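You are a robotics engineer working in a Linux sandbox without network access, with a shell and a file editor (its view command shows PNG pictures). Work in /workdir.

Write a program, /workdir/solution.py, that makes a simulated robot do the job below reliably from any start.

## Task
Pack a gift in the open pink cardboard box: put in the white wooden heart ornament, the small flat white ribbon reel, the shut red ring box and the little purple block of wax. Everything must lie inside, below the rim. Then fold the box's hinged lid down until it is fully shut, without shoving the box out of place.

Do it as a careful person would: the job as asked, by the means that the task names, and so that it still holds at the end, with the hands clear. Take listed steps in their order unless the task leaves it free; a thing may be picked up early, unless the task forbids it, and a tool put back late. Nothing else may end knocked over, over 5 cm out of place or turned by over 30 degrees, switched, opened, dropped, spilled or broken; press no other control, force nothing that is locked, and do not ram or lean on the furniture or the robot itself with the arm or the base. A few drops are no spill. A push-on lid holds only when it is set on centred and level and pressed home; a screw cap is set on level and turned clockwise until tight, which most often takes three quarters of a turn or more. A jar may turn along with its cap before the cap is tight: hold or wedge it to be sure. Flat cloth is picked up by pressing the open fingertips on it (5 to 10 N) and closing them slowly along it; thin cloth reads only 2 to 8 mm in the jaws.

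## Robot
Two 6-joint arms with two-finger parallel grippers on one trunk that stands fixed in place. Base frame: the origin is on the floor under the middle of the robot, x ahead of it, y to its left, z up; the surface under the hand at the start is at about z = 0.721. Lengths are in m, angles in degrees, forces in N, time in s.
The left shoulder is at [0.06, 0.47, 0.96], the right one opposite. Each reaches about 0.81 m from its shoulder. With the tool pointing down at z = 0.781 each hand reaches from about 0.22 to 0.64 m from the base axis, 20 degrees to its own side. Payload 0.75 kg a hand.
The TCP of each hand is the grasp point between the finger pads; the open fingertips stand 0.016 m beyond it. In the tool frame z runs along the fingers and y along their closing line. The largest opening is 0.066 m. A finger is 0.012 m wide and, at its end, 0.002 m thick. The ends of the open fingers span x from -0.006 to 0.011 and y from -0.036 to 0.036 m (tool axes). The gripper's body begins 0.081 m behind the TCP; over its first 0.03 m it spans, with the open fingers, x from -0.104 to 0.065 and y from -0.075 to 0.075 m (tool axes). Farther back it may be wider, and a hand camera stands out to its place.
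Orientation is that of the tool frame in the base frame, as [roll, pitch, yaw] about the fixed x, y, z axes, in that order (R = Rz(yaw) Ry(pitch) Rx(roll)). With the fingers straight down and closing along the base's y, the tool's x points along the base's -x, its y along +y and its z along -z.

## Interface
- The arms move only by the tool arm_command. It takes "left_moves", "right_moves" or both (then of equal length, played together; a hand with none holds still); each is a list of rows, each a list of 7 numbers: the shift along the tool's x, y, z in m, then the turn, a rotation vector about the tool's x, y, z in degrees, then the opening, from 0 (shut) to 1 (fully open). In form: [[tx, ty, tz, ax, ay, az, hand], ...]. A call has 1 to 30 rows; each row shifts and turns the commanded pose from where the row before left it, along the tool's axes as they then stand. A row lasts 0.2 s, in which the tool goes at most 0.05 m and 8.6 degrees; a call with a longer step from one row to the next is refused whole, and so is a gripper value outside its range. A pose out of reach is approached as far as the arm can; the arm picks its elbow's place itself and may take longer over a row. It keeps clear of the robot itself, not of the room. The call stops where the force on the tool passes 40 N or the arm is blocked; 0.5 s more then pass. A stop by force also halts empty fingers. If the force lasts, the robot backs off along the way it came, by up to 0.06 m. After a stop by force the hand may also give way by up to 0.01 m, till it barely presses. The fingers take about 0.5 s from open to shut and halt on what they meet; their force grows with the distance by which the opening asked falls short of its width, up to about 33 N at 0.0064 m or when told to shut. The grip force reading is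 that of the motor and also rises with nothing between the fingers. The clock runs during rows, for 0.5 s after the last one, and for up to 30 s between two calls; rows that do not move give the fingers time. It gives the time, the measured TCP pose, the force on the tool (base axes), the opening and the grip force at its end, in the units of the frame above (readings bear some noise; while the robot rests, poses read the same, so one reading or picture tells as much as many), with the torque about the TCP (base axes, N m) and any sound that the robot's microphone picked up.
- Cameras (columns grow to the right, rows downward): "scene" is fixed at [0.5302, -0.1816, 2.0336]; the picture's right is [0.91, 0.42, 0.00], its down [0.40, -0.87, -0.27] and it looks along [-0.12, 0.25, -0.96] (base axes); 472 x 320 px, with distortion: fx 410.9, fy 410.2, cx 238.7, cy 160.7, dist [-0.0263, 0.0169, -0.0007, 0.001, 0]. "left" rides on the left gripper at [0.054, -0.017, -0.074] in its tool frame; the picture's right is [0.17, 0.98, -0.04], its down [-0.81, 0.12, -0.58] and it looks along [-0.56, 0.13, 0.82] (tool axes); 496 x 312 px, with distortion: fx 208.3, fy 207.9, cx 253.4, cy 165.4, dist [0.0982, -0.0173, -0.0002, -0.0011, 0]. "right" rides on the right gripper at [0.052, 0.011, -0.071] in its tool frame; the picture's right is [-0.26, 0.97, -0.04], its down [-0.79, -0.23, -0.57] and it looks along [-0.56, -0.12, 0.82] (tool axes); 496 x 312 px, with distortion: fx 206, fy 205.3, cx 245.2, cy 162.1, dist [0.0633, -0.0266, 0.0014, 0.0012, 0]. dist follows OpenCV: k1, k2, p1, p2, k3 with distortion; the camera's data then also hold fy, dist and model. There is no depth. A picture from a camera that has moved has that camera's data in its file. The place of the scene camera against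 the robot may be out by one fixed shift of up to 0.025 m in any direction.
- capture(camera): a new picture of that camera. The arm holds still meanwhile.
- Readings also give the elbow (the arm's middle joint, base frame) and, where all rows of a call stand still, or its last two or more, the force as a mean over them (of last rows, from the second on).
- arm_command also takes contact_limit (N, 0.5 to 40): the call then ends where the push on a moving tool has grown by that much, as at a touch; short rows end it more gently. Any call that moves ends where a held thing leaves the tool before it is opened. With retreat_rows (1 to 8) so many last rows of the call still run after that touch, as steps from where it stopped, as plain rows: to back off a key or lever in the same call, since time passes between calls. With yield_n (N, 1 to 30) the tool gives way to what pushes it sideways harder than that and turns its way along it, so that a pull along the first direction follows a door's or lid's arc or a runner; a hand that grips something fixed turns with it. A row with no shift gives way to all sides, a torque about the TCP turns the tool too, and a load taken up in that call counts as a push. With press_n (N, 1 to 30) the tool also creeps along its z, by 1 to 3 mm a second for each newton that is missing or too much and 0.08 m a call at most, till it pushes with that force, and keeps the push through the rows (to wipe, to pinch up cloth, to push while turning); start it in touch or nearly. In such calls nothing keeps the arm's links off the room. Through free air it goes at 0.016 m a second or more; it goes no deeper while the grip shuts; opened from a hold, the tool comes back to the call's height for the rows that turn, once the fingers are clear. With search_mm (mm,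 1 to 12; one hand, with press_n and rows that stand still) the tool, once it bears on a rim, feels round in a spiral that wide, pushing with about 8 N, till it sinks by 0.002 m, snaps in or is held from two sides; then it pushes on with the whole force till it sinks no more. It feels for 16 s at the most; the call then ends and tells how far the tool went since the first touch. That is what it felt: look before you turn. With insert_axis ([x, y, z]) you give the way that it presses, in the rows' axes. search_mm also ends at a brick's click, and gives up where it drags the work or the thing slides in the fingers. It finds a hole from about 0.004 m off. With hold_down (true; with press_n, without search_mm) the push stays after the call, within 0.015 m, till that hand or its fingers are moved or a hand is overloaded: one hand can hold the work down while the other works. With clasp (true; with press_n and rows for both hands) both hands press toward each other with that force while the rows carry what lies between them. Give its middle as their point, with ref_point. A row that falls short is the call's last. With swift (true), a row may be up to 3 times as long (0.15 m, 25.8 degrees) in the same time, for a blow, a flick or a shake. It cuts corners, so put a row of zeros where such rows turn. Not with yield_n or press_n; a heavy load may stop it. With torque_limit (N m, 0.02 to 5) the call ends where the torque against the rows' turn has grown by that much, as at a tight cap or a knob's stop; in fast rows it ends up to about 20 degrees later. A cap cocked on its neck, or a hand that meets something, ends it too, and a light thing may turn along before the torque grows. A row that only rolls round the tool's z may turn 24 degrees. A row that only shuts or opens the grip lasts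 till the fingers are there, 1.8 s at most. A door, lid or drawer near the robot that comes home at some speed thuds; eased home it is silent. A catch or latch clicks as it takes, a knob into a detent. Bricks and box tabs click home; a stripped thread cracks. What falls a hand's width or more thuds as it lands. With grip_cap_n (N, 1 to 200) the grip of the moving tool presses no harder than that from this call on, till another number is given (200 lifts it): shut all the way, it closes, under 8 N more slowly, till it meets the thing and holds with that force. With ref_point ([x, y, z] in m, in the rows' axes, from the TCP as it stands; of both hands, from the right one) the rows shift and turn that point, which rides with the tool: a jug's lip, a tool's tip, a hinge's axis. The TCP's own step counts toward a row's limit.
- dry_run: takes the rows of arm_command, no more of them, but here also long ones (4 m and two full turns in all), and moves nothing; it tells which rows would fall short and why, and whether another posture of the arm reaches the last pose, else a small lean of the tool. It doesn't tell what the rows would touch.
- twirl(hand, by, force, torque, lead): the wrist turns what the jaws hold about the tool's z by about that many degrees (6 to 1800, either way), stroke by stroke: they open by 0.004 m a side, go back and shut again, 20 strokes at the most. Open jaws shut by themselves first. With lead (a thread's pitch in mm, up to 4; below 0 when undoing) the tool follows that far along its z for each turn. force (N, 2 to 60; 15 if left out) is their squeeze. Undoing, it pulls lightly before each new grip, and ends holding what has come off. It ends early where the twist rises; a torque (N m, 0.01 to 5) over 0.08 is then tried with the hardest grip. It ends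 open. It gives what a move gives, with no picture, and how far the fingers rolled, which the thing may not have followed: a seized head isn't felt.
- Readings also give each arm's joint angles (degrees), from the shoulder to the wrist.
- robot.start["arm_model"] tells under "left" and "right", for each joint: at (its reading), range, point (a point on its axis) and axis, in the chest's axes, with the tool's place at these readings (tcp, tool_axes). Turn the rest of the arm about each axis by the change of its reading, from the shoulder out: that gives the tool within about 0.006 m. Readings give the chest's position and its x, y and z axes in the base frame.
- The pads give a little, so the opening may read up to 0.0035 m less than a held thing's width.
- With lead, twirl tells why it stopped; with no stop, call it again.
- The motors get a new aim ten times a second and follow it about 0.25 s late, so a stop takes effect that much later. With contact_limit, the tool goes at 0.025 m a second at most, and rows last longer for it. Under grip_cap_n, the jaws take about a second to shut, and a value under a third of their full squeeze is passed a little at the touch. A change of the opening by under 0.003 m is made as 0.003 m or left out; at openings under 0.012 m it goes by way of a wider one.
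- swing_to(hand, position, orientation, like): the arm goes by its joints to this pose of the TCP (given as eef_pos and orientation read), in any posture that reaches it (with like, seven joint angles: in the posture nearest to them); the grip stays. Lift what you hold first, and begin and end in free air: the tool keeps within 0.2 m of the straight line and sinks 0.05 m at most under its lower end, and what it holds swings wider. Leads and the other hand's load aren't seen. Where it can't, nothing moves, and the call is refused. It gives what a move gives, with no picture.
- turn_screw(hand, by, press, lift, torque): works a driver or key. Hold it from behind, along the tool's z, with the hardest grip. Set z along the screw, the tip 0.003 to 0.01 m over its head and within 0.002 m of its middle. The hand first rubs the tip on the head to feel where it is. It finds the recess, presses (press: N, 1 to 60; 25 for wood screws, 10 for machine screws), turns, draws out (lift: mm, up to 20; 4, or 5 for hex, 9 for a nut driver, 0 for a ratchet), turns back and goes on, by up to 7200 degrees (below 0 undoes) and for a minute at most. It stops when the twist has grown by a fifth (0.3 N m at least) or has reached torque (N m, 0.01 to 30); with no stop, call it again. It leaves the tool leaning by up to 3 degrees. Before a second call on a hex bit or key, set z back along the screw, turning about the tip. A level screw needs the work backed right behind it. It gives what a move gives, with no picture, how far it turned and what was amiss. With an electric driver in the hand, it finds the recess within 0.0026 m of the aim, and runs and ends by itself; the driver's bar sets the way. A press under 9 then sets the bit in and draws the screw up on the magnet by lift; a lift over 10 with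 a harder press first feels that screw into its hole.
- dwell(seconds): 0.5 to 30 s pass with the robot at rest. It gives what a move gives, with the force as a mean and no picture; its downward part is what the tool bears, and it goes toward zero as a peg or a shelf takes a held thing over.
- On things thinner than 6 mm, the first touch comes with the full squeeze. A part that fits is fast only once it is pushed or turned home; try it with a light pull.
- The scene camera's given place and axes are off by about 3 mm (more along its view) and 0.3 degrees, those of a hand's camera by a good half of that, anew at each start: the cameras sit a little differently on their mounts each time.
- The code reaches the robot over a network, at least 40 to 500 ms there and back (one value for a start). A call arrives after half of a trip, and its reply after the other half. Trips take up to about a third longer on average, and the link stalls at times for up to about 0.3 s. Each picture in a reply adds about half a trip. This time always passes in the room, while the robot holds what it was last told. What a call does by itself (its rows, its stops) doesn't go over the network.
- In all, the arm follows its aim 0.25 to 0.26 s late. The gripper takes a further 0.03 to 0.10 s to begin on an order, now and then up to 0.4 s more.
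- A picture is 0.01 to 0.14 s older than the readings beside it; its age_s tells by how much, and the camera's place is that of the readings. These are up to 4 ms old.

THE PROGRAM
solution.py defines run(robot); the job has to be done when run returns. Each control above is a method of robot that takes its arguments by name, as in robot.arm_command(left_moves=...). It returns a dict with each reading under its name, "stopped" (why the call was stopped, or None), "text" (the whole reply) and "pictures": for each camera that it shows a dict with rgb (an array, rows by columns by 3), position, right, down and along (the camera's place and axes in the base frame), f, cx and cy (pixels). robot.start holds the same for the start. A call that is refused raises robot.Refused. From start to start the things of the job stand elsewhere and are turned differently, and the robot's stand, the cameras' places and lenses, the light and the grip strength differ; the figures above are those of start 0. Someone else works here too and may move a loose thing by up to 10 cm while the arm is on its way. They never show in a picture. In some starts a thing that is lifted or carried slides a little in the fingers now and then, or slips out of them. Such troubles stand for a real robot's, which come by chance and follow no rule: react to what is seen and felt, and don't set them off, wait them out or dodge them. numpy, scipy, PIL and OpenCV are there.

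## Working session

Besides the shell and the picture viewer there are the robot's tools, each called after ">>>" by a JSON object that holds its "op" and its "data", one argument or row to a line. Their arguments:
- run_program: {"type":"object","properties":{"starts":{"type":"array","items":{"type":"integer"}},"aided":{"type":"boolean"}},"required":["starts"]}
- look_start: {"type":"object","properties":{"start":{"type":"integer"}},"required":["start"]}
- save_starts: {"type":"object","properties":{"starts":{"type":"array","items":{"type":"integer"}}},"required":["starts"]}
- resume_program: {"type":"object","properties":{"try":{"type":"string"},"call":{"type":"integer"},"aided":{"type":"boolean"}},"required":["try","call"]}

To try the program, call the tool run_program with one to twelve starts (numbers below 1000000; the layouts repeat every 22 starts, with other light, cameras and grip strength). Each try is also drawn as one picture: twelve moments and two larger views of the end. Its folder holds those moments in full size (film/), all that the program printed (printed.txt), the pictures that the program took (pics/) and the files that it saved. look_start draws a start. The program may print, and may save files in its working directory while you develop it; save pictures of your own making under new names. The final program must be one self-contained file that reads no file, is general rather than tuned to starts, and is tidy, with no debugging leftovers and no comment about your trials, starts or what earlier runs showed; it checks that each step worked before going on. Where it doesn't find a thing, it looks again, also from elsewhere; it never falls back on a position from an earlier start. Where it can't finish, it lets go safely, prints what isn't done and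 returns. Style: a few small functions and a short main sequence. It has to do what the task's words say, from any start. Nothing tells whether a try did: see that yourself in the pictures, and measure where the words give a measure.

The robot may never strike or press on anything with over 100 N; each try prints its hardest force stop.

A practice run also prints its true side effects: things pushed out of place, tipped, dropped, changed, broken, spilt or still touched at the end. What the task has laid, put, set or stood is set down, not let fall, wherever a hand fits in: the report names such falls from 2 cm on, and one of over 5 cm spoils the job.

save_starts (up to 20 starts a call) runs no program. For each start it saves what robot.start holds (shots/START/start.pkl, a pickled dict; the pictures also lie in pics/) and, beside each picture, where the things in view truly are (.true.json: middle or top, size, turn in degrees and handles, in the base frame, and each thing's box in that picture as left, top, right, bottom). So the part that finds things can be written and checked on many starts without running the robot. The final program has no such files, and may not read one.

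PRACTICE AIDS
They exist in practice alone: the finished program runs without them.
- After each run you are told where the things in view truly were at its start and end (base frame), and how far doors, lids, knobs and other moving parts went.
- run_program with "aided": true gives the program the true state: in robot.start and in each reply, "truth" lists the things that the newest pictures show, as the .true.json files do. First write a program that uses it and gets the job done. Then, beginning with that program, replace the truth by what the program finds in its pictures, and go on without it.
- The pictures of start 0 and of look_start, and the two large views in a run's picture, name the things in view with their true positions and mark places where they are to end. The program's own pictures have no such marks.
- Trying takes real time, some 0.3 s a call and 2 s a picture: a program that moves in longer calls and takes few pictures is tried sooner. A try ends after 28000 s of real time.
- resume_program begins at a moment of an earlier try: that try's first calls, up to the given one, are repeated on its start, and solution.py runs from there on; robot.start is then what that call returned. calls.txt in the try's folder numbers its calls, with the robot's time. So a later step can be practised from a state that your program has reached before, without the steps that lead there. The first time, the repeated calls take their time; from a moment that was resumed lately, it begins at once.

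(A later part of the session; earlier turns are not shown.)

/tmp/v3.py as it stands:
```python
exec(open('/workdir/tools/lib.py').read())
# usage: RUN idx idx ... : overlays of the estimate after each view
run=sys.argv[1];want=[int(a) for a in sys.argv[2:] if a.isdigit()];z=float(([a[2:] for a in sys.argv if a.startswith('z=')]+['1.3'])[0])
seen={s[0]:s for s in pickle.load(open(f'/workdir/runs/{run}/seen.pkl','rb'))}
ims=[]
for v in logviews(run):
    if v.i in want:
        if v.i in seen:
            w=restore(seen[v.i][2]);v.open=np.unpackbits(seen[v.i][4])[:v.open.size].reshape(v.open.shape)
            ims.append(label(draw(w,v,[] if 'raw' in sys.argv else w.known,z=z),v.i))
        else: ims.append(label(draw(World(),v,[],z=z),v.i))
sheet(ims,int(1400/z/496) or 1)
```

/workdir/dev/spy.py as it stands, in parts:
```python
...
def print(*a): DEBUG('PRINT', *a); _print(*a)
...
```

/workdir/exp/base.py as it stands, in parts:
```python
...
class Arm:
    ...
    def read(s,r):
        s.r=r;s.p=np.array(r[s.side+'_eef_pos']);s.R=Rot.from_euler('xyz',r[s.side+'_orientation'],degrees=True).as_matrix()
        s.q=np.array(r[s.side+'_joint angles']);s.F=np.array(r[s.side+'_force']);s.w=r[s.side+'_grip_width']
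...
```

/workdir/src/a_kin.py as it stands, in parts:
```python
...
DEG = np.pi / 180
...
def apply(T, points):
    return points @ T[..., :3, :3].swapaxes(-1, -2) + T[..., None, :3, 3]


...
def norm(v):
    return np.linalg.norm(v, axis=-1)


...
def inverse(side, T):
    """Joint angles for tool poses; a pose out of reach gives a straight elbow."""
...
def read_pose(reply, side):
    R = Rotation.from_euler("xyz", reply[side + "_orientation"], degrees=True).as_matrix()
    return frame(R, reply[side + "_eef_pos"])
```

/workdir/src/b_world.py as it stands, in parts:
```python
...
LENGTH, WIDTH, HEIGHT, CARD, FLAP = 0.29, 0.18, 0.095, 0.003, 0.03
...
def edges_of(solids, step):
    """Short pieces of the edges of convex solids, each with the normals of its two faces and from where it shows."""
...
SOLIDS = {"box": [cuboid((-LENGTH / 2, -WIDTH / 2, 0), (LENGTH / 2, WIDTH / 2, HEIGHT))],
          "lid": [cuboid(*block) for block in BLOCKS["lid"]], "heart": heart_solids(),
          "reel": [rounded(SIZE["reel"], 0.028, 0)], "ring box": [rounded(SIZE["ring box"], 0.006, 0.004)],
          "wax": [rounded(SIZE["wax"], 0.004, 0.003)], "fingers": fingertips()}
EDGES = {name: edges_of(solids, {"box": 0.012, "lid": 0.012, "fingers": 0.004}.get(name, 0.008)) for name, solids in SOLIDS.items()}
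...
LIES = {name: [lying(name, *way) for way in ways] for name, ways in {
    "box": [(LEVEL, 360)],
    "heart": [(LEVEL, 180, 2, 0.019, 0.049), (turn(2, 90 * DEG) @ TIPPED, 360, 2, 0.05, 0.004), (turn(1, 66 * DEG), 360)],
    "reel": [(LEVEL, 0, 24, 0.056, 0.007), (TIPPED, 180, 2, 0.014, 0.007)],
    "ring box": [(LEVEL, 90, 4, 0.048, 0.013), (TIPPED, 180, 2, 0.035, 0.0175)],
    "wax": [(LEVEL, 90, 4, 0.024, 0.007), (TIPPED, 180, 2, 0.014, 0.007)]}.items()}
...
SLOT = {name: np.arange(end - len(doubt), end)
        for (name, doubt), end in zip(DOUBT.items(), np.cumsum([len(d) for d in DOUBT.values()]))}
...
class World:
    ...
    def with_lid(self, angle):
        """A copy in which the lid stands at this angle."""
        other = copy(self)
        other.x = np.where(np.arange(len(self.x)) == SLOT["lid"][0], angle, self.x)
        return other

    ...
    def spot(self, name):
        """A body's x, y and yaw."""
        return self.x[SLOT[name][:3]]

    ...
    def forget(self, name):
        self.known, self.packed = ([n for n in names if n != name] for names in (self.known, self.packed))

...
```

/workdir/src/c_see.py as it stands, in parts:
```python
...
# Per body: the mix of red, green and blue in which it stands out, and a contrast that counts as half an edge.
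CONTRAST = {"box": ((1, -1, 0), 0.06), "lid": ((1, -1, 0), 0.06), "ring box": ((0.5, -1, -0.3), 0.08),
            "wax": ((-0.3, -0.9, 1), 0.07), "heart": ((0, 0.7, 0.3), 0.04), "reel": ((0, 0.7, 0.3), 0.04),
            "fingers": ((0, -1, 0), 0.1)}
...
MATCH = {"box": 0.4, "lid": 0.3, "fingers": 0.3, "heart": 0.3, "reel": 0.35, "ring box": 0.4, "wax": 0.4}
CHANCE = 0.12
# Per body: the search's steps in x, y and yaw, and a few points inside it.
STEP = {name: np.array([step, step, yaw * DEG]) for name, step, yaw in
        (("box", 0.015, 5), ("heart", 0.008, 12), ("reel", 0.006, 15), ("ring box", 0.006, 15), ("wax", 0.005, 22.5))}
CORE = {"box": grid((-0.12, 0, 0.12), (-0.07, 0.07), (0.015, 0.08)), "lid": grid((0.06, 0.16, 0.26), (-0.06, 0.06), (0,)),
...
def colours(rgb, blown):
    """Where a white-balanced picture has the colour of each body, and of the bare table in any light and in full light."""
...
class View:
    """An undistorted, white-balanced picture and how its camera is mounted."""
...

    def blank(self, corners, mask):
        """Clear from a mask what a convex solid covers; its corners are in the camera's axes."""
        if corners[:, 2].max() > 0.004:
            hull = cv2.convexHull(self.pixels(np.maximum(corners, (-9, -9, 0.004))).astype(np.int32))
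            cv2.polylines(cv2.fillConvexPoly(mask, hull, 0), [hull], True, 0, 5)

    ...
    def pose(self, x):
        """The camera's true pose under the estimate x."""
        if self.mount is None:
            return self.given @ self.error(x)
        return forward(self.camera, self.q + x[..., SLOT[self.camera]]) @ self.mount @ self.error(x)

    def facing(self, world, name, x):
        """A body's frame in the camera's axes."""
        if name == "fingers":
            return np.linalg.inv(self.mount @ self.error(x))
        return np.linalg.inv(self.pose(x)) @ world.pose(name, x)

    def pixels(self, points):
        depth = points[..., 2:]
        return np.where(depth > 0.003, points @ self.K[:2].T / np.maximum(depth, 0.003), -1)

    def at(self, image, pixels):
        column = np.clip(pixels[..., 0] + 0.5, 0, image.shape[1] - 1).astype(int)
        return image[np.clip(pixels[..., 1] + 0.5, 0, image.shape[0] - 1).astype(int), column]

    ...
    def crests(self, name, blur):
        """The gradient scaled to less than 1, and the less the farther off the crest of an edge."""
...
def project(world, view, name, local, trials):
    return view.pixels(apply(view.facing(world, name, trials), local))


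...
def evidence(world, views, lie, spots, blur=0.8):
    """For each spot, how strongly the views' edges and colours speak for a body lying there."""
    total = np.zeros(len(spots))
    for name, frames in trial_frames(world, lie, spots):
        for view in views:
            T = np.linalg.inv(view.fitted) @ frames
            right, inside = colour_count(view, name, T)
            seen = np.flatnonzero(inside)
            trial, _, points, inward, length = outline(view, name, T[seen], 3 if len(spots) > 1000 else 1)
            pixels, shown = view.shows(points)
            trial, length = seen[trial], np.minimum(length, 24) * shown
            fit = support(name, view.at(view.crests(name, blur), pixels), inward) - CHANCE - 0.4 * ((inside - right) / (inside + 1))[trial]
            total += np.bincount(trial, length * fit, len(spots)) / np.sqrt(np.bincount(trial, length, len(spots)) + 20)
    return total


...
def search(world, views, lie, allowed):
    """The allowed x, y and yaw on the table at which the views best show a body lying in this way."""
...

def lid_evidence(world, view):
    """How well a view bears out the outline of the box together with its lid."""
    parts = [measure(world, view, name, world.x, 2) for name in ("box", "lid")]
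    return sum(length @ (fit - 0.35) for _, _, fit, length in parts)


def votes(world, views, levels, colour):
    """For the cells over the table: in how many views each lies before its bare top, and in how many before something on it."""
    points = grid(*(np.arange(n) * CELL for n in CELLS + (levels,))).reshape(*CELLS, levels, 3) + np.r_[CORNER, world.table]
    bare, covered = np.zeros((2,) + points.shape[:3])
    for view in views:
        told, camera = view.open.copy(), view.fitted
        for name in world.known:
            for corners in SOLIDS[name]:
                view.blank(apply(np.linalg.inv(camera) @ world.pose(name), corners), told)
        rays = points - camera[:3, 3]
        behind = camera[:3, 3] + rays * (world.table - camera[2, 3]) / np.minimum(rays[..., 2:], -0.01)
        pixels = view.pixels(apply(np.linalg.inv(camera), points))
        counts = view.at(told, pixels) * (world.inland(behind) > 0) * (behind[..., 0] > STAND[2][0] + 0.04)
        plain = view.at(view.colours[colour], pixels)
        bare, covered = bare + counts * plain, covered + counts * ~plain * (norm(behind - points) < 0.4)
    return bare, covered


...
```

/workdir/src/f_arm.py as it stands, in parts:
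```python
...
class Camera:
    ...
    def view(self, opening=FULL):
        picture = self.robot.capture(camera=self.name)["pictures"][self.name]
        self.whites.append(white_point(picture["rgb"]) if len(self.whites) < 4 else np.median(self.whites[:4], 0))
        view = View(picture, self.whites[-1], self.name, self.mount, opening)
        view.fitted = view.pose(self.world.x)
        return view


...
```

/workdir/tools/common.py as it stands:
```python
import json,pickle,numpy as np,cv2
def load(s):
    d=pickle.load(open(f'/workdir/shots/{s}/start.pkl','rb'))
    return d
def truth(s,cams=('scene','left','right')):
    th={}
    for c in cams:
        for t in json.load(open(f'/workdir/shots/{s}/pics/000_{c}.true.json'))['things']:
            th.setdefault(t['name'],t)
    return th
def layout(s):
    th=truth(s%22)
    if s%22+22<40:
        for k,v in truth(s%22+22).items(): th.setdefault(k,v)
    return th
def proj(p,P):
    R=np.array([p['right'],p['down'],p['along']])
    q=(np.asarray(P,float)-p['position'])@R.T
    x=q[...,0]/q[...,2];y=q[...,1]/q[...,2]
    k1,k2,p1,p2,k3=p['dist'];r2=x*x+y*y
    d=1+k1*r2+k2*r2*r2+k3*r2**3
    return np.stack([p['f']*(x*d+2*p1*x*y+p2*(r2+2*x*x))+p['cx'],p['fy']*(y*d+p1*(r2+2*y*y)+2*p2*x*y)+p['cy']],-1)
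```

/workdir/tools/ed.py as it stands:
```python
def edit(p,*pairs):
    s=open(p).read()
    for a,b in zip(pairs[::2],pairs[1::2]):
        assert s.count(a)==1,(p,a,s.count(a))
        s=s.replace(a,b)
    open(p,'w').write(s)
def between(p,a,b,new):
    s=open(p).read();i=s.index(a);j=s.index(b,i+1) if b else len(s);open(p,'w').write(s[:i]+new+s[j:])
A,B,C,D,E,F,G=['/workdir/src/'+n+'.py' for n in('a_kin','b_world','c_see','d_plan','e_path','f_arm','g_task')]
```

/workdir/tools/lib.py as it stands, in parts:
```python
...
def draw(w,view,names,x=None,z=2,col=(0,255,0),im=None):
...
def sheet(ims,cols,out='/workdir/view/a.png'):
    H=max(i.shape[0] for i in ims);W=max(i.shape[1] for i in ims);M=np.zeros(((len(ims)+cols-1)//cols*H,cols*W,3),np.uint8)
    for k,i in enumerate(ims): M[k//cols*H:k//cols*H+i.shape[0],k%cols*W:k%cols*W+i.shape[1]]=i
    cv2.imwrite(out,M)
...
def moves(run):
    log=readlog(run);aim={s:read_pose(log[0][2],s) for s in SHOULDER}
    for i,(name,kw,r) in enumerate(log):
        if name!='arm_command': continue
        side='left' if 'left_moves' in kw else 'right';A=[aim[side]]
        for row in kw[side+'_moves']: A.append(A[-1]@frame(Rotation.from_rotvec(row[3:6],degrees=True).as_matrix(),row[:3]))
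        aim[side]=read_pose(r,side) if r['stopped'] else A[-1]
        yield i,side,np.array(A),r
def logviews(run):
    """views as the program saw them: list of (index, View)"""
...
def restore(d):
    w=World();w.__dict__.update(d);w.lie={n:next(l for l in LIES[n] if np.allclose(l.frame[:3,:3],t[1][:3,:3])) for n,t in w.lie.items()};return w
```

View /workdir/view/a.png

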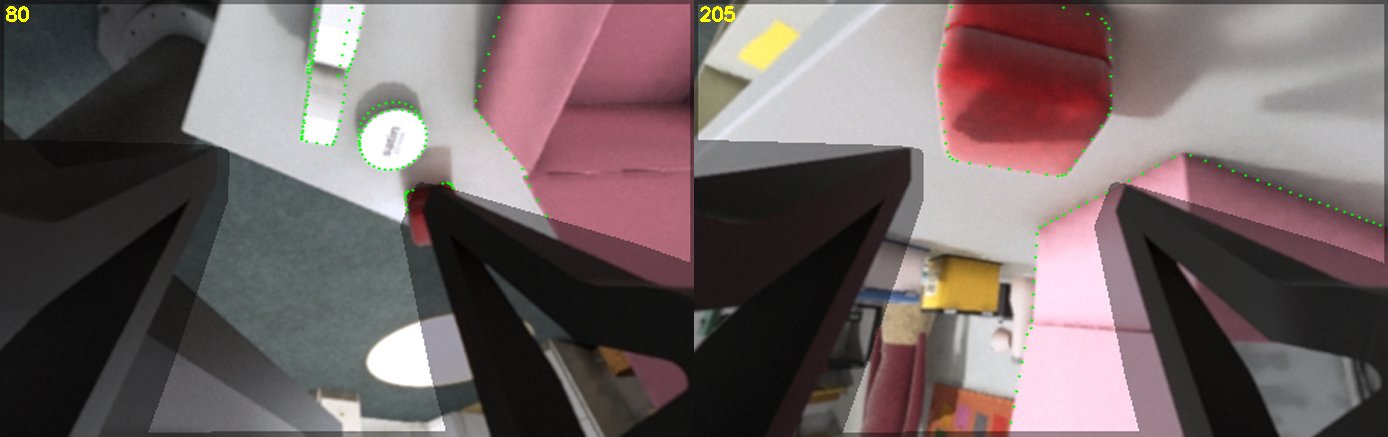

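```bash
cd /workdir && export OMP_NUM_THREADS=1; ls runs/015_start6 runs/015_start6/film; grep -c . runs/015_start6/calls.txt; grep 'TRUE.*box' runs/015_start6/notes.txt runs/015_start8/notes.txt | cut -c1-150; cat > /tmp/m1.py <<'E'
exec(open('/workdir/tools/lib.py').read())
run=sys.argv[1];a,b=int(sys.argv[2]),int(sys.argv[3])
for i,side,A,r in moves(run):
    if a<=i<=b:
        P=read_pose(r,side)
        print(i,side,len(A)-1,'t',round(r['t'],1),'aim',(A[-1][:3,3]*1e3).round(1),'d',((P-A[-1])[:3,3]*1e3).round(1),'q',(inverse(side,P)/DEG).round(1),'qaim',(inverse(side,A[-1])/DEG).round(1),'F',r[side+'_force'],r[side+'_grip_width'],r[side+'_grasp_force'])
E
python3 /tmp/m1.py 015_start6 21 33;python3 /tmp/m1.py 015_start6 206 214; python3 - <<'E'
import pickle
log=pickle.load(open('/workdir/runs/015_start6/log.pkl','rb'))
print(log[31][2]['text'])
E
```

```text
runs/015_start6:
calls.txt
film
film.png
log.pkl
notes.txt
pics
printed.txt
seen.pkl
solution.py

runs/015_start6/film:
00_0s.png
01_33s.png
02_86s.png
03_125s.png
04_192s.png
05_225s.png
06_330s.png
07_391s.png
08_538s.png
09_602s.png
10_631s.png
11_659s.png
215
runs/015_start6/notes.txt:[1] TRUE hear 696 -197 768 -151 0; box 606 147 774 164 0; ribb 410 30 734 61 0; ring 434 -58 737 177 0; wax  592 -168 734 46
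runs/015_start8/notes.txt:[1] TRUE hear 432 -192 766 -16 0; box 536 -42 773 60 0; ribb 356 -101 732 167 0; ring 427 174 735 -22 0; wax  313 181 732 85
21 right 30 t 83.4 aim [ 661.3 -213.7  909.5] d [0.5 1.2 0.6] q [ 22.5  45.6  53.1   3.   50.6 -10. ] qaim [ 22.3  45.5  53.4   3.2  50.6 -10. ] F [2.4, 0.8, 5.2] 0.066 0.0
24 right 8 t 86.4 aim [ 680.5 -202.9  844.6] d [-1.7 -3.6 -4.7] q [ 22.4  55.3  48.    3.   46.7 -10.7] qaim [ 22.6  55.1  47.9   3.2  46.  -10.5] F [-23.4, -9.6, 3.2] 0.041 0.0
27 right 5 t 88.7 aim [ 684.6 -196.8  834.2] d [-0.1 -3.4 -5.3] q [ 22.6  58.2  44.5   3.5  46.8 -11. ] qaim [ 22.8  57.4  45.5   4.   45.6 -11.3] F [-25.1, -10.6, 2.9] 0.041 0.1
28 right 8 t 90.9 aim [ 688.6 -195.4  865.8] d [ -2.5  -3.1 -30.6] q [ 22.6  57.7  44.7   3.8  46.3 -11.6] qaim [ 22.8  54.4  46.3   4.1  45.1 -11.7] F [30.1, 12.3, -3.7] 0.041 0.0
29 right 5 t 92.5 aim [ 686.7 -197.6  861.2] d [ -1.   -1.9 -27.2] q [ 22.6  57.6  45.1   3.5  46.  -11.4] qaim [ 22.7  54.4  47.    3.7  45.1 -11.3] F [11.6, 5.7, -5.8] 0.041 0.1
30 right 14 t 95.9 aim [ 691.4 -194.1  789.8] d [ 0.6 -2.8 -3.9] q [ 22.6  65.3  38.8   3.7  45.9 -11.5] qaim [ 22.8  64.5  39.8   3.9  45.1 -11.2] F [-24.6, -10.7, 3.7] 0.041 0.0
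31 right 4 t 97.3 aim [ 694.3 -192.   791.5] d [ 0.2 -3.3 -3.5] q [ 22.7  65.4  38.5   3.5  45.3 -11.3] qaim [ 22.9  64.7  39.5   3.8  44.2 -11.2] F [-1.9, -1.3, 4.0] 0.041 0.1
32 right 5 t 99.0 aim [ 688.1 -194.   783. ] d [ 0.6 -2.3 -4.3] q [ 22.8  65.3  40.    3.6  45.  -11.6] qaim [ 22.9  64.7  40.4   3.9  44.9 -11.6] F [-1.2, -1.4, 2.0] 0.041 0.1
33 right 14 t 102.4 aim [ 659.8 -213.8  939.4] d [  0.4   1.9 -26.9] q [ 22.6  45.6  52.4   2.8  51.8 -10.1] qaim [22.4 42.5 53.9  3.1 51.  -9.9] F [25.1, 11.1, -2.4] 0.041 0.1
206 left 4 t 636.0 aim [423.9 -58.9 786.8] d [ 3.2  2.6 -1.8] q [-65.5  61.8  50.4  44.8  55.4 -82.1] qaim [-65.7  61.4  50.7  44.3  55.  -82.3] F [3.3, -9.6, 4.1] 0.0658 0.1
207 left 5 t 637.6 aim [424.5 -63.8 790.1] d [ 2.2  4.8 -5.6] q [-65.5  62.   49.9  44.1  55.1 -81.2] qaim [-65.7  61.7  49.3  43.5  55.1 -81.3] F [-13.3, 25.8, 5.2] 0.0658 0.1
208 left 4 t 639.0 aim [425.5 -64.  791.4] d [ 2.2  4.  -5.7] q [-65.5  62.3  49.2  44.2  55.4 -81.6] qaim [-65.7  61.8  49.   43.9  55.3 -81.9] F [-12.8, 27.4, 5.1] 0.0658 0.0
209 left 8 t 641.2 aim [424.9 -64.4 760. ] d [ 2.6  6.  -6.2] q [-65.5  65.9  48.3  45.5  53.8 -83.9] qaim [-65.8  65.4  48.1  45.1  53.3 -84. ] F [-11.1, 26.1, 8.4] 0.0658 0.0
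210 left 5 t 643.4 aim [424.9 -64.4 760. ] d [ 3.3  4.5 -5.5] q [-65.4  66.   48.1  45.7  53.4 -83.8] qaim [-65.8  65.4  48.1  45.1  53.3 -84. ] F [-11.9, 25.5, 6.9] 0.0473 19.1
211 left 13 t 646.6 aim [423.3 -65.6 904.6] d [  2.2   6.4 -35.6] q [-65.9  56.1  45.   40.3  65.2 -74.1] qaim [-66.2  52.8  44.8  39.6  65.3 -74.3] F [-0.7, 4.9, -9.9] 0.047 18.2
213 left 26 t 652.6 aim [632.2 127.1 883.5] d [-117.9   19.1   41.9] q [-28.5  33.4  70.2 -22.1  63.6  34.3] qaim [-24.   50.7  52.2 -32.6  48.8  58. ] F [-8.4, 3.7, -2.7] 0.0 9.4
214 left 18 t 657.0 aim [ 255.5  490.3 1199.9] d [ 0.7  3.7 -1.6] q [  7.7 -31.4  92.2  -0.7 107.3   4.1] qaim [  4.9 -31.3  91.7   1.  107.8   1.7] F [4.3, -0.4, -1.9] 0.0 9.3
t: 97.3
left_eef_pos: [0.2605, 0.4898, 1.1948]
left_orientation: [178.9, 10.9, -176.8]
left_force: [2.4, -2.3, -7.1]
left_ft_torque: [-0.07, -0.28, 0.03]
left_grip_width: 0.066
left_grasp_force: 0.0
left_joint angles: [-4.9, -30.4, 0.0, 92.1, -0.8, 107.4, -1.9]
left_elbow: [-0.04, 0.461, 1.249]
right_eef_pos: [0.6945, -0.1953, 0.788]
right_orientation: [-177.2, 30.9, -147.0]
right_force: [-1.9, -1.3, 4.0]
right_ft_torque: [-0.07, 0.48, 0.04]
right_grip_width: 0.041
right_grasp_force: 0.1
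right_joint angles: [22.7, 65.4, 0.0, 38.5, 3.5, 45.3, -11.4]
right_elbow: [0.334, -0.3547, 1.031]
right joints allow a turn about the tool's z of: [180.0, -160.0]
chest position: [-0.0, -0.0, 0.96]
chest axes: [[1.0, 0.0, 0.0], [0.0, 1.0, 0.0], [0.0, 0.0, 1.0]]
```

```bash
cd /workdir && export OMP_NUM_THREADS=1; grep -v -e route runs/015_start8/notes.txt | cut -c1-130 | grep -e Trouble -e 'locate ring' -e 'TRUE.*ring' -e 'plan' | head -50; grep -v -e route runs/015_start8/notes.txt | cut -c1-130 | grep -m1 -B6 'ring box is not'
```

```text
[1] TRUE hear 432 -192 766 -16 0; box 536 -42 773 60 0; ribb 356 -101 732 167 0; ring 427 174 735 -22 0; wax  313 181 732 85 0; li
[3] locate ring box [0.43 0.17 1.21] [2.5, 2.1]
[22] locate ring box [0.43 0.18 1.19] [18.9, 7.0]
[22] plan heart right 0.204 0.13 30
[43] plan reel right 0.145 0.145 20
[68] plan ring box left 0.0663 0.134 20
[96] TRUE ring 357 91 735 104 0
[96] plan ring box right 0.135 0.222 40
[107] TRUE ring 313 81 856 105 3
[109] TRUE ring 477 27 860 -178 2
[110] TRUE ring 472 35 857 -177 2
[113] TRUE ring 475 34 848 -178 2
[114] TRUE ring 474 36 752 -178 2
[115] TRUE ring 477 36 740 -179 3
[117] TRUE ring 478 37 739 -179 0
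[118] TRUE ring 476 36 739 -180 0
[124] locate ring box [0.4  0.06 0.12] [0.0, 0.7]
[124] PRINT Trouble: the ring box is not where it was set down
[126] locate ring box None [0.0, 0.8]
[146] locate ring box [0.48 0.04 1.6 ] [0.2, -0.8]
[165] locate ring box [0.48 0.04 0.02] [-0.6, -2.0]
[165] locate ring box [0.48 0.04 1.6 ] [-0.6, -1.9]
[165] plan wax right 0.395 0.217 48
[200] PRINT Trouble: not packed: ring box
[202] locate ring box [ 0.62 -0.11  1.37] [-0.4, 0.8]
[219] locate ring box [0.48 0.04 0.04] [0.3, -1.3]
[238] locate ring box [0.48 0.04 0.03] [0.4, -2.7]
[238] locate ring box [0.48 0.04 1.61] [0.4, -2.9]
[244] PRINT Trouble: not packed: ring box
[246] locate ring box None [0.0, 0.8]
[263] locate ring box [0.47 0.04 0.05] [-1.3, -0.7]
[282] locate ring box [0.48 0.04 0.03] [-1.5, -3.3]
[282] locate ring box [0.48 0.04 0.04] [-1.5, -3.3]
[288] PRINT Trouble: not packed: ring box
[290] locate ring box [ 0.61 -0.17  0.22] [-0.5, 0.8]
[307] locate ring box [ 0.48  0.04 -0.05] [-0.3, -0.4]
[326] locate ring box [0.48 0.04 0.09] [-0.5, -0.9]
[326] locate ring box [0.48 0.04 0.11] [-0.5, -0.7]
[334] PRINT Trouble: not packed: ring box
[117] TRUE ring 478 37 739 -179 0
[118] TRUE ring 476 36 739 -180 0
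[120] see r box:0.76 lid:0.74 reel:0.88 ring:0.29 fing:0.48 lid 99.9
[122] see r box:0.77 lid:0.63 reel:0.93 ring:0.40 fing:0.71 lid 99.8
[124] see r box:0.77 lid:0.76 reel:0.77 ring:0.35 fing:0.65 lid 99.8
[124] locate ring box [0.4  0.06 0.12] [0.0, 0.7]
[124] PRINT Trouble: the ring box is not where it was set down
```

```bash
cd /workdir && export OMP_NUM_THREADS=1; python3 /tmp/v3.py 015_start8 120 122 124 raw z=1.4; cp view/a.png view/b.png;  python3 /tmp/v3.py 015_start0 126 128 130 raw z=1.4; python3 -c "
import cv2,numpy as np
a=cv2.imread('view/b.png');b=cv2.imread('view/a.png');h=a.shape[0]//2;w=a.shape[1]//2
a[h:,w:]=b[:h,w:];cv2.imwrite('view/a.png',a)"
```

```text
(no output)
```

View /workdir/view/a.png

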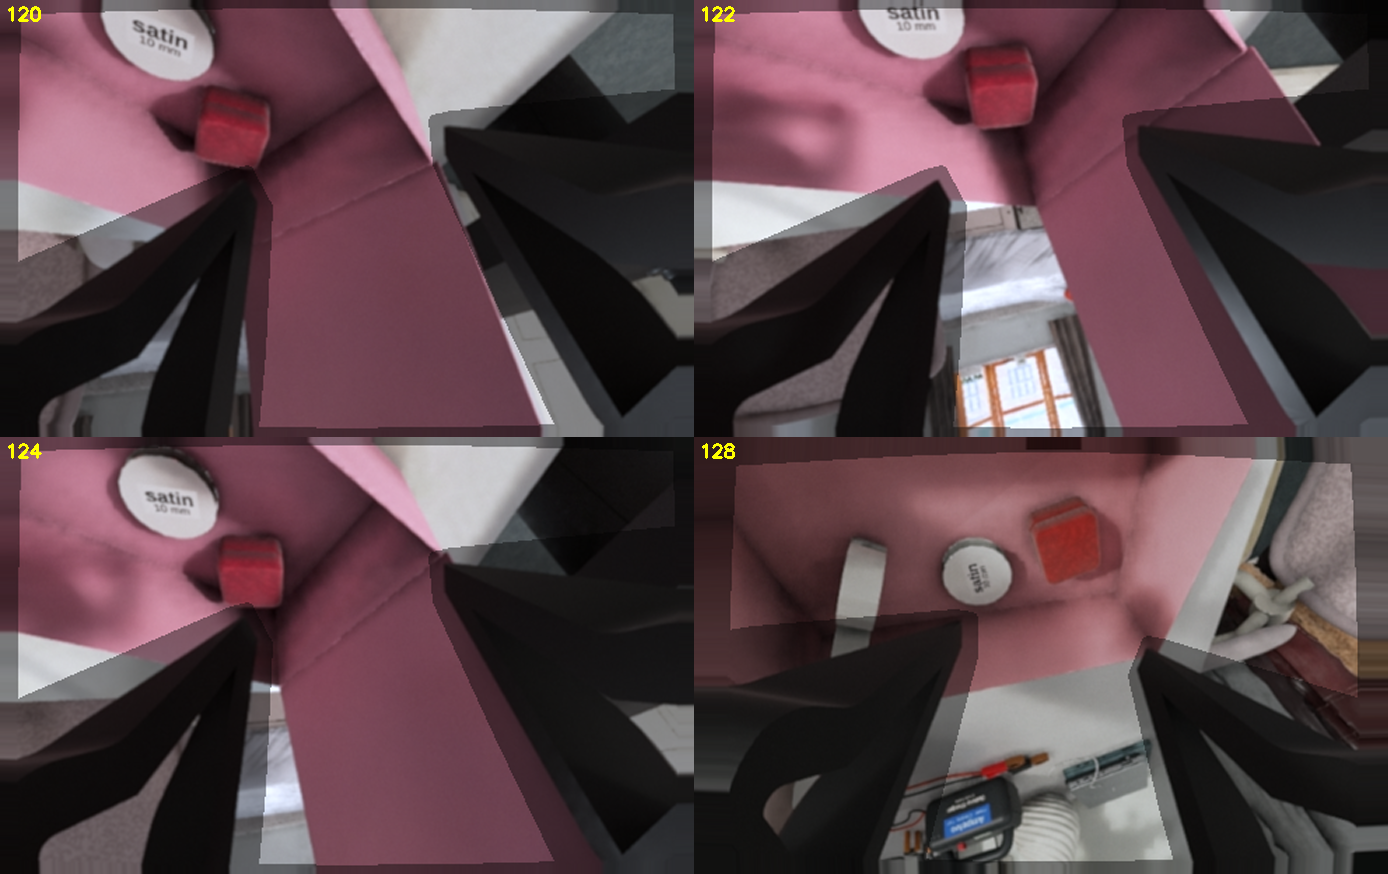

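```bash
cd /workdir && export OMP_NUM_THREADS=1; cat > /tmp/v4.py <<'E'
exec(open('/workdir/tools/lib.py').read())
ims=[]
for run,want in (('015_start8',(120,122)),('015_start0',(128,103))):
    seen={s[0]:s for s in pickle.load(open(f'/workdir/runs/{run}/seen.pkl','rb'))}
    for v in logviews(run):
        if v.i in want:
            w=restore(seen[v.i][2]);z=4
            c=project(w,v,'ring box',np.array([[0,0,.017]]),w.x)[0].astype(int);c=np.maximum(c,42)
            im=draw(w,v,['ring box'],z=z)
            cut=lambda im:im[(c[1]-42)*z:(c[1]+42)*z,(c[0]-42)*z:(c[0]+42)*z]
            ims.append(cut(im))
            r,g,b=np.moveaxis(v.rgb,-1,0)
            for m in (0.5*r-g-.3*b+.6,(r-.8*g-.8*b)+.5,(r/(r+g+b+.1)-.3)*2.8):
                ims.append(cut(cv2.resize(np.dstack([np.clip(m*255,0,255).astype(np.uint8)]*3),None,fx=z,fy=z,interpolation=cv2.INTER_CUBIC)))
            print(w.x[SLOT['ring box']])
sheet(ims,4)
E
python3 /tmp/v4.py
```

```text
[ 0.47  0.04 -1.53 -0.  ]
[ 0.48  0.04 -1.52 -0.  ]
[ 0.42  0.26  0.04 -0.  ]
[ 0.68  0.26  1.6  -0.  ]
```

View /workdir/view/a.png

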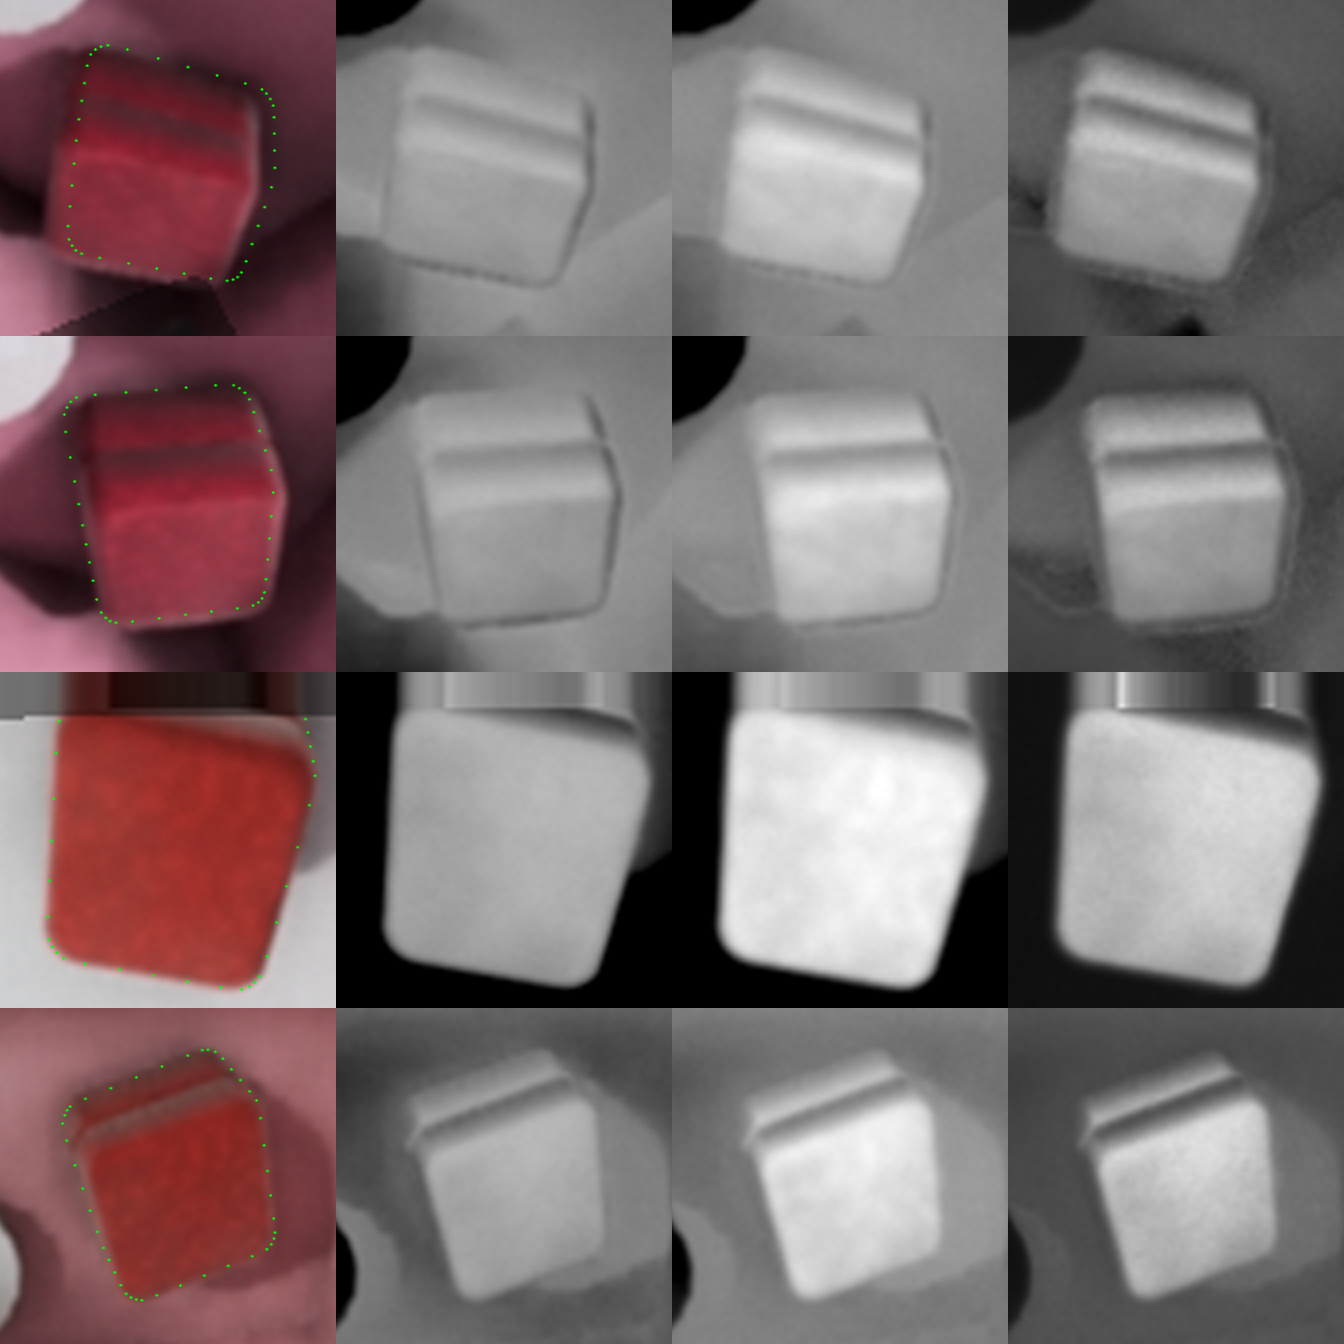

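```bash
cd /workdir && export OMP_NUM_THREADS=1; cat > /tmp/t20.py <<'E'
exec(open('/workdir/tools/lib.py').read())
_cr=View.crests
for run,groups in (('015_start8',[(120,122,124),range(128,147),range(204,220),range(4,23)]),('015_start0',[(126,128,130),(165,167,169),range(4,21)]),('015_start3',[range(160,175)])):
    seen={s[0]:s for s in pickle.load(open(f'/workdir/runs/{run}/seen.pkl','rb'))}
    VS=logviews(run)
    for want in groups:
        vs=[v for v in VS if v.i in want and v.i in seen]
        for v in vs: v.fitted=v.pose(restore(seen[v.i][2]).x)
        w=restore(seen[vs[-1].i][2]);w.forget('ring box');out=[]
        for mix,con,floor in (((.5,-1,-.3),.08,0),((1,-.8,-.8),.08,0),((1,-.8,-.8),.08,2),((1,-.8,-.8),.05,2),((1,-.8,-.8),.05,3)):
            CONTRAST['ring box']=(mix,con);View.crests=lambda s,n,b:_cr(s,n,max(b,floor))
            f=search(w,vs,LIES['ring box'][0],anywhere);f2=search(w,vs,LIES['ring box'][1],anywhere)
            g=search(w,vs,LIES['ring box'][0],lambda s:norm(s[:,:2]-f.spot[:2])>.05)
            out.append(f'{(f.spot[:2]*1e3).round()} {f.score:.1f}/{f2.score:.1f} f{g.score:.1f}')
        print(run,len(vs),' | '.join(out))
E
python3 /tmp/t20.py
```

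```text
015_start8 3 [452. 125.] 0.0/0.0 f0.9 | [480.  43.] 2.2/0.0 f0.0 | [480.  44.] 2.5/2.0 f0.0 | [480.  46.] 2.3/2.0 f0.0 | [479.  47.] 5.3/4.1 f0.0
015_start8 8 [483.  42.] 0.0/-0.3 f-0.1 | [482.  44.] 1.5/0.1 f-0.2 | [481.  45.] 2.6/1.2 f-0.3 | [481.  43.] 2.5/1.2 f-0.3 | [480.  45.] 3.7/2.2 f-0.3
015_start8 8 [481.  43.] -0.1/0.3 f-1.1 | [481.  43.] 2.7/0.2 f-1.2 | [481.  42.] 4.4/1.7 f-1.3 | [481.  43.] 4.4/1.8 f-1.1 | [481.  41.] 6.1/3.7 f-0.7
015_start8 8 [431. 178.] 9.4/5.4 f-2.1 | [431. 179.] 9.9/5.7 f-2.0 | [431. 178.] 11.9/7.6 f-2.0 | [431. 178.] 11.9/7.5 f-1.9 | [430. 179.] 13.4/9.0 f-1.7
015_start0 3 [676. 260.] 3.8/3.1 f0.0 | [676. 259.] 4.5/4.8 f0.0 | [676. 260.] 7.3/4.4 f0.0 | [676. 260.] 7.3/4.5 f0.0 | [676. 260.] 10.0/5.7 f0.0
015_start0 3 [676. 261.] 4.0/0.0 f0.0 | [676. 260.] 5.3/0.3 f0.0 | [676. 260.] 6.6/2.1 f0.0 | [676. 260.] 6.6/2.1 f0.0 | [676. 260.] 8.5/4.0 f0.1
015_start0 8 [425. 260.] 13.4/6.8 f0.0 | [425. 260.] 14.4/7.3 f0.0 | [425. 260.] 14.6/10.0 f0.0 | [425. 261.] 14.6/9.9 f0.0 | [425. 260.] 15.8/13.0 f0.0
015_start3 8 [530.  81.] 12.8/5.8 f0.0 | [530.  81.] 15.4/7.9 f0.0 | [530.  81.] 19.3/13.9 f0.0 | [530.  81.] 19.6/13.7 f0.0 | [530.  81.] 24.6/20.3 f0.0
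```

```bash
cd /workdir && export OMP_NUM_THREADS=1; python3 - <<'E'
s=open('/tmp/t20.py').read()
s=s.replace("for mix,con,floor in (((.5,-1,-.3),.08,0),((1,-.8,-.8),.08,0),((1,-.8,-.8),.08,2),((1,-.8,-.8),.05,2),((1,-.8,-.8),.05,3)):","for mix,con,floor,k in (((1,-.8,-.8),.08,0,.95),((1,-.8,-.8),.08,0,.9),((1,-.8,-.8),.08,2,.95),((1,-.8,-.8),.08,2,.9)):\n            EDGES['ring box']=edges_of([SOLIDS['ring box'][0]*k+(0,0,.0175*(1-k))],.008)")
open('/tmp/t21.py','w').write(s)
E
python3 /tmp/t21.py
```

```text
015_start8 3 [479.  45.] 3.8/2.0 f0.0 | [477.  48.] 2.8/1.7 f0.0 | [479.  46.] 6.1/3.3 f0.0 | [478.  46.] 4.6/5.0 f0.0
015_start8 8 [481.  44.] 2.5/1.0 f-0.2 | [480.  46.] 2.2/1.3 f-0.2 | [481.  45.] 3.5/2.0 f-0.2 | [481.  46.] 3.3/2.5 f-0.2
015_start8 8 [480.  42.] 4.4/2.4 f-1.4 | [480.  40.] 2.0/3.1 f-2.0 | [480.  42.] 5.5/4.1 f-1.7 | [480.  41.] 4.5/5.0 f-2.0
015_start8 8 [430. 178.] 6.9/7.3 f-2.1 | [427. 175.] 5.0/7.0 f-2.2 | [431. 179.] 9.8/8.4 f-1.9 | [428. 176.] 6.7/8.0 f-2.0
015_start0 3 [678. 260.] 8.2/3.2 f0.0 | [677. 261.] 2.9/4.5 f0.0 | [678. 260.] 8.7/4.7 f0.0 | [680. 261.] 4.4/6.0 f0.0
015_start0 3 [678. 260.] 4.8/1.5 f0.0 | [680. 258.] 2.7/1.6 f0.0 | [677. 259.] 6.7/2.5 f0.0 | [680. 258.] 4.0/3.9 f0.0
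015_start0 8 [425. 260.] 11.0/6.4 f0.0 | [425. 257.] 6.5/5.6 f0.0 | [425. 260.] 13.7/9.3 f0.0 | [426. 259.] 9.9/7.6 f0.0
015_start3 8 [531.  80.] 14.7/7.5 f0.0 | [534.  81.] 12.5/7.5 f0.0 | [531.  81.] 21.2/16.5 f0.0 | [533.  81.] 18.8/15.4 f0.0
```

```bash
cd /workdir && export OMP_NUM_THREADS=1; cat > /tmp/e1.py <<'E'
exec(open('/workdir/tools/ed.py').read())
edit(C,'"ring box": ((0.5, -1, -0.3), 0.08)','"ring box": ((1, -0.8, -0.8), 0.08)',
'''CHANCE = 0.12
''','''CHANCE = 0.12
# The velvet's sheen blurs the ring box's outline by about this many pixels.
FUZZ = {"ring box": 2.5}
''',
'''view.at(view.crests(name, blur), pixels), inward) - CHANCE - 0.4 * ((inside - right) / (inside + 1))[trial]''',
'''view.at(view.crests(name, max(blur, FUZZ.get(name, 0))), pixels), inward)
            fit -= CHANCE + 0.4 * ((inside - right) / (inside + 1))[trial]''',
'''    def blank(self, corners, mask):''','''    def blank(self, corners, mask, border=5):''',
'''[hull], True, 0, 5)''','''[hull], True, 0, border)''')
between(C,'def lid_evidence','def votes','''def lid_evidence(world, view, angles):
    """For each angle of the lid, in lid areas: how much pink beside the box it would cover, less all else but the box."""
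    def covered(name, trial):
        mask = np.ones_like(view.open)
        for corners in SOLIDS[name]:
            view.blank(apply(view.facing(trial, name, trial.x), corners), mask, 1)
        return mask == 0

    worth = np.where(view.colours["lid"], ~covered("box", world), -1) * view.open
    scale = (norm(view.facing(world, "lid", world.x)[:3, 3]) / view.K[0, 0]) ** 2 / (LENGTH * WIDTH)
    return scale * np.array([worth[covered("lid", world.with_lid(angle))].sum() for angle in angles])


''')
E
python3 /tmp/e1.py; cat > /tmp/t22.py <<'E'
exec(open('/workdir/tools/lib.py').read())
ang=np.arange(0,110,1.5)*DEG
for run in sys.argv[1:]:
    try: seen={s[0]:s for s in pickle.load(open(f'/workdir/runs/{run}/seen.pkl','rb'))}
    except Exception as e: print(run,e);continue
    VS=[v for v in logviews(run) if v.i in seen]
    for v in VS[:1]+VS[-6:]:
        w=restore(seen[v.i][2]);e=lid_evidence(w,v,ang)
        print(run,v.i,v.camera,'est %.1f best %.1f'%(w.lid/DEG,ang[e.argmax()]/DEG),(e-e.max())[[0,2,4,7,13,20,30,40,50,60,66,72]])
E
python3 /tmp/t22.py 015_start0 015_start3 014_start3 014_start6 014_start8
```

```text
015_start0 3 scene est 100.0 best 100.5 [-0.06 -0.07 -0.09 -0.12 -0.16 -0.19 -0.2  -0.12 -0.12 -0.07 -0.   -0.17]
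015_start0 165 left est 98.2 best 76.5 [-0.37 -0.43 -0.47 -0.55 -0.69 -0.6  -0.01 -0.   -0.   -0.   -0.   -0.  ]
015_start0 167 left est 98.2 best 63.0 [-0.26 -0.31 -0.34 -0.37 -0.42 -0.38 -0.13 -0.    0.    0.    0.    0.  ]
015_start0 169 left est 98.1 best 42.0 [-0.21 -0.3  -0.4  -0.53 -0.74 -0.85  0.    0.    0.    0.    0.    0.  ]
015_start0 171 left est 98.1 best 45.0 [-0.17 -0.23 -0.28 -0.32 -0.32 -0.31  0.    0.    0.    0.    0.    0.  ]
015_start0 173 scene est -1.9 best 99.0 [-0.16 -0.17 -0.19 -0.22 -0.25 -0.28 -0.29 -0.22 -0.2  -0.09  0.   -0.19]
015_start0 175 left est -2.7 best 94.5 [-0.5  -0.55 -0.6  -0.68 -0.81 -0.9  -0.48 -0.06 -0.02 -0.   -0.   -0.01]
015_start3 3 scene est 104.7 best 105.0 [-0.78 -0.81 -0.81 -0.83 -0.86 -0.91 -0.94 -0.95 -0.88 -0.53 -0.21 -0.11]
015_start3 176 scene est 104.8 best 105.0 [-0.92 -0.95 -0.96 -0.97 -1.   -1.04 -1.08 -1.02 -0.89 -0.55 -0.22 -0.11]
015_start3 178 left est 104.8 best 100.5 [-0.95 -1.01 -1.07 -1.15 -1.24 -1.08 -0.23 -0.15 -0.07 -0.02 -0.   -0.01]
015_start3 190 scene est 3.2 best 0.0 [ 0.   -0.01 -0.02 -0.04 -0.08 -0.13 -0.18 -0.18 -0.12 -0.37 -0.63 -0.86]
015_start3 192 left est 3.4 best 3.0 [-0.05  0.   -0.03 -0.13 -0.22 -0.11 -0.41 -0.43 -0.44 -0.44 -0.44 -0.44]
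015_start3 209 scene est 0.1 best 0.0 [ 0.   -0.02 -0.04 -0.07 -0.09 -0.13 -0.18 -0.17 -0.11 -0.35 -0.62 -0.85]
015_start3 211 left est 0.4 best 10.5 [-0.   -0.   -0.01  0.   -0.04 -0.44 -0.58 -0.65 -0.68 -0.71 -0.71 -0.72]
```

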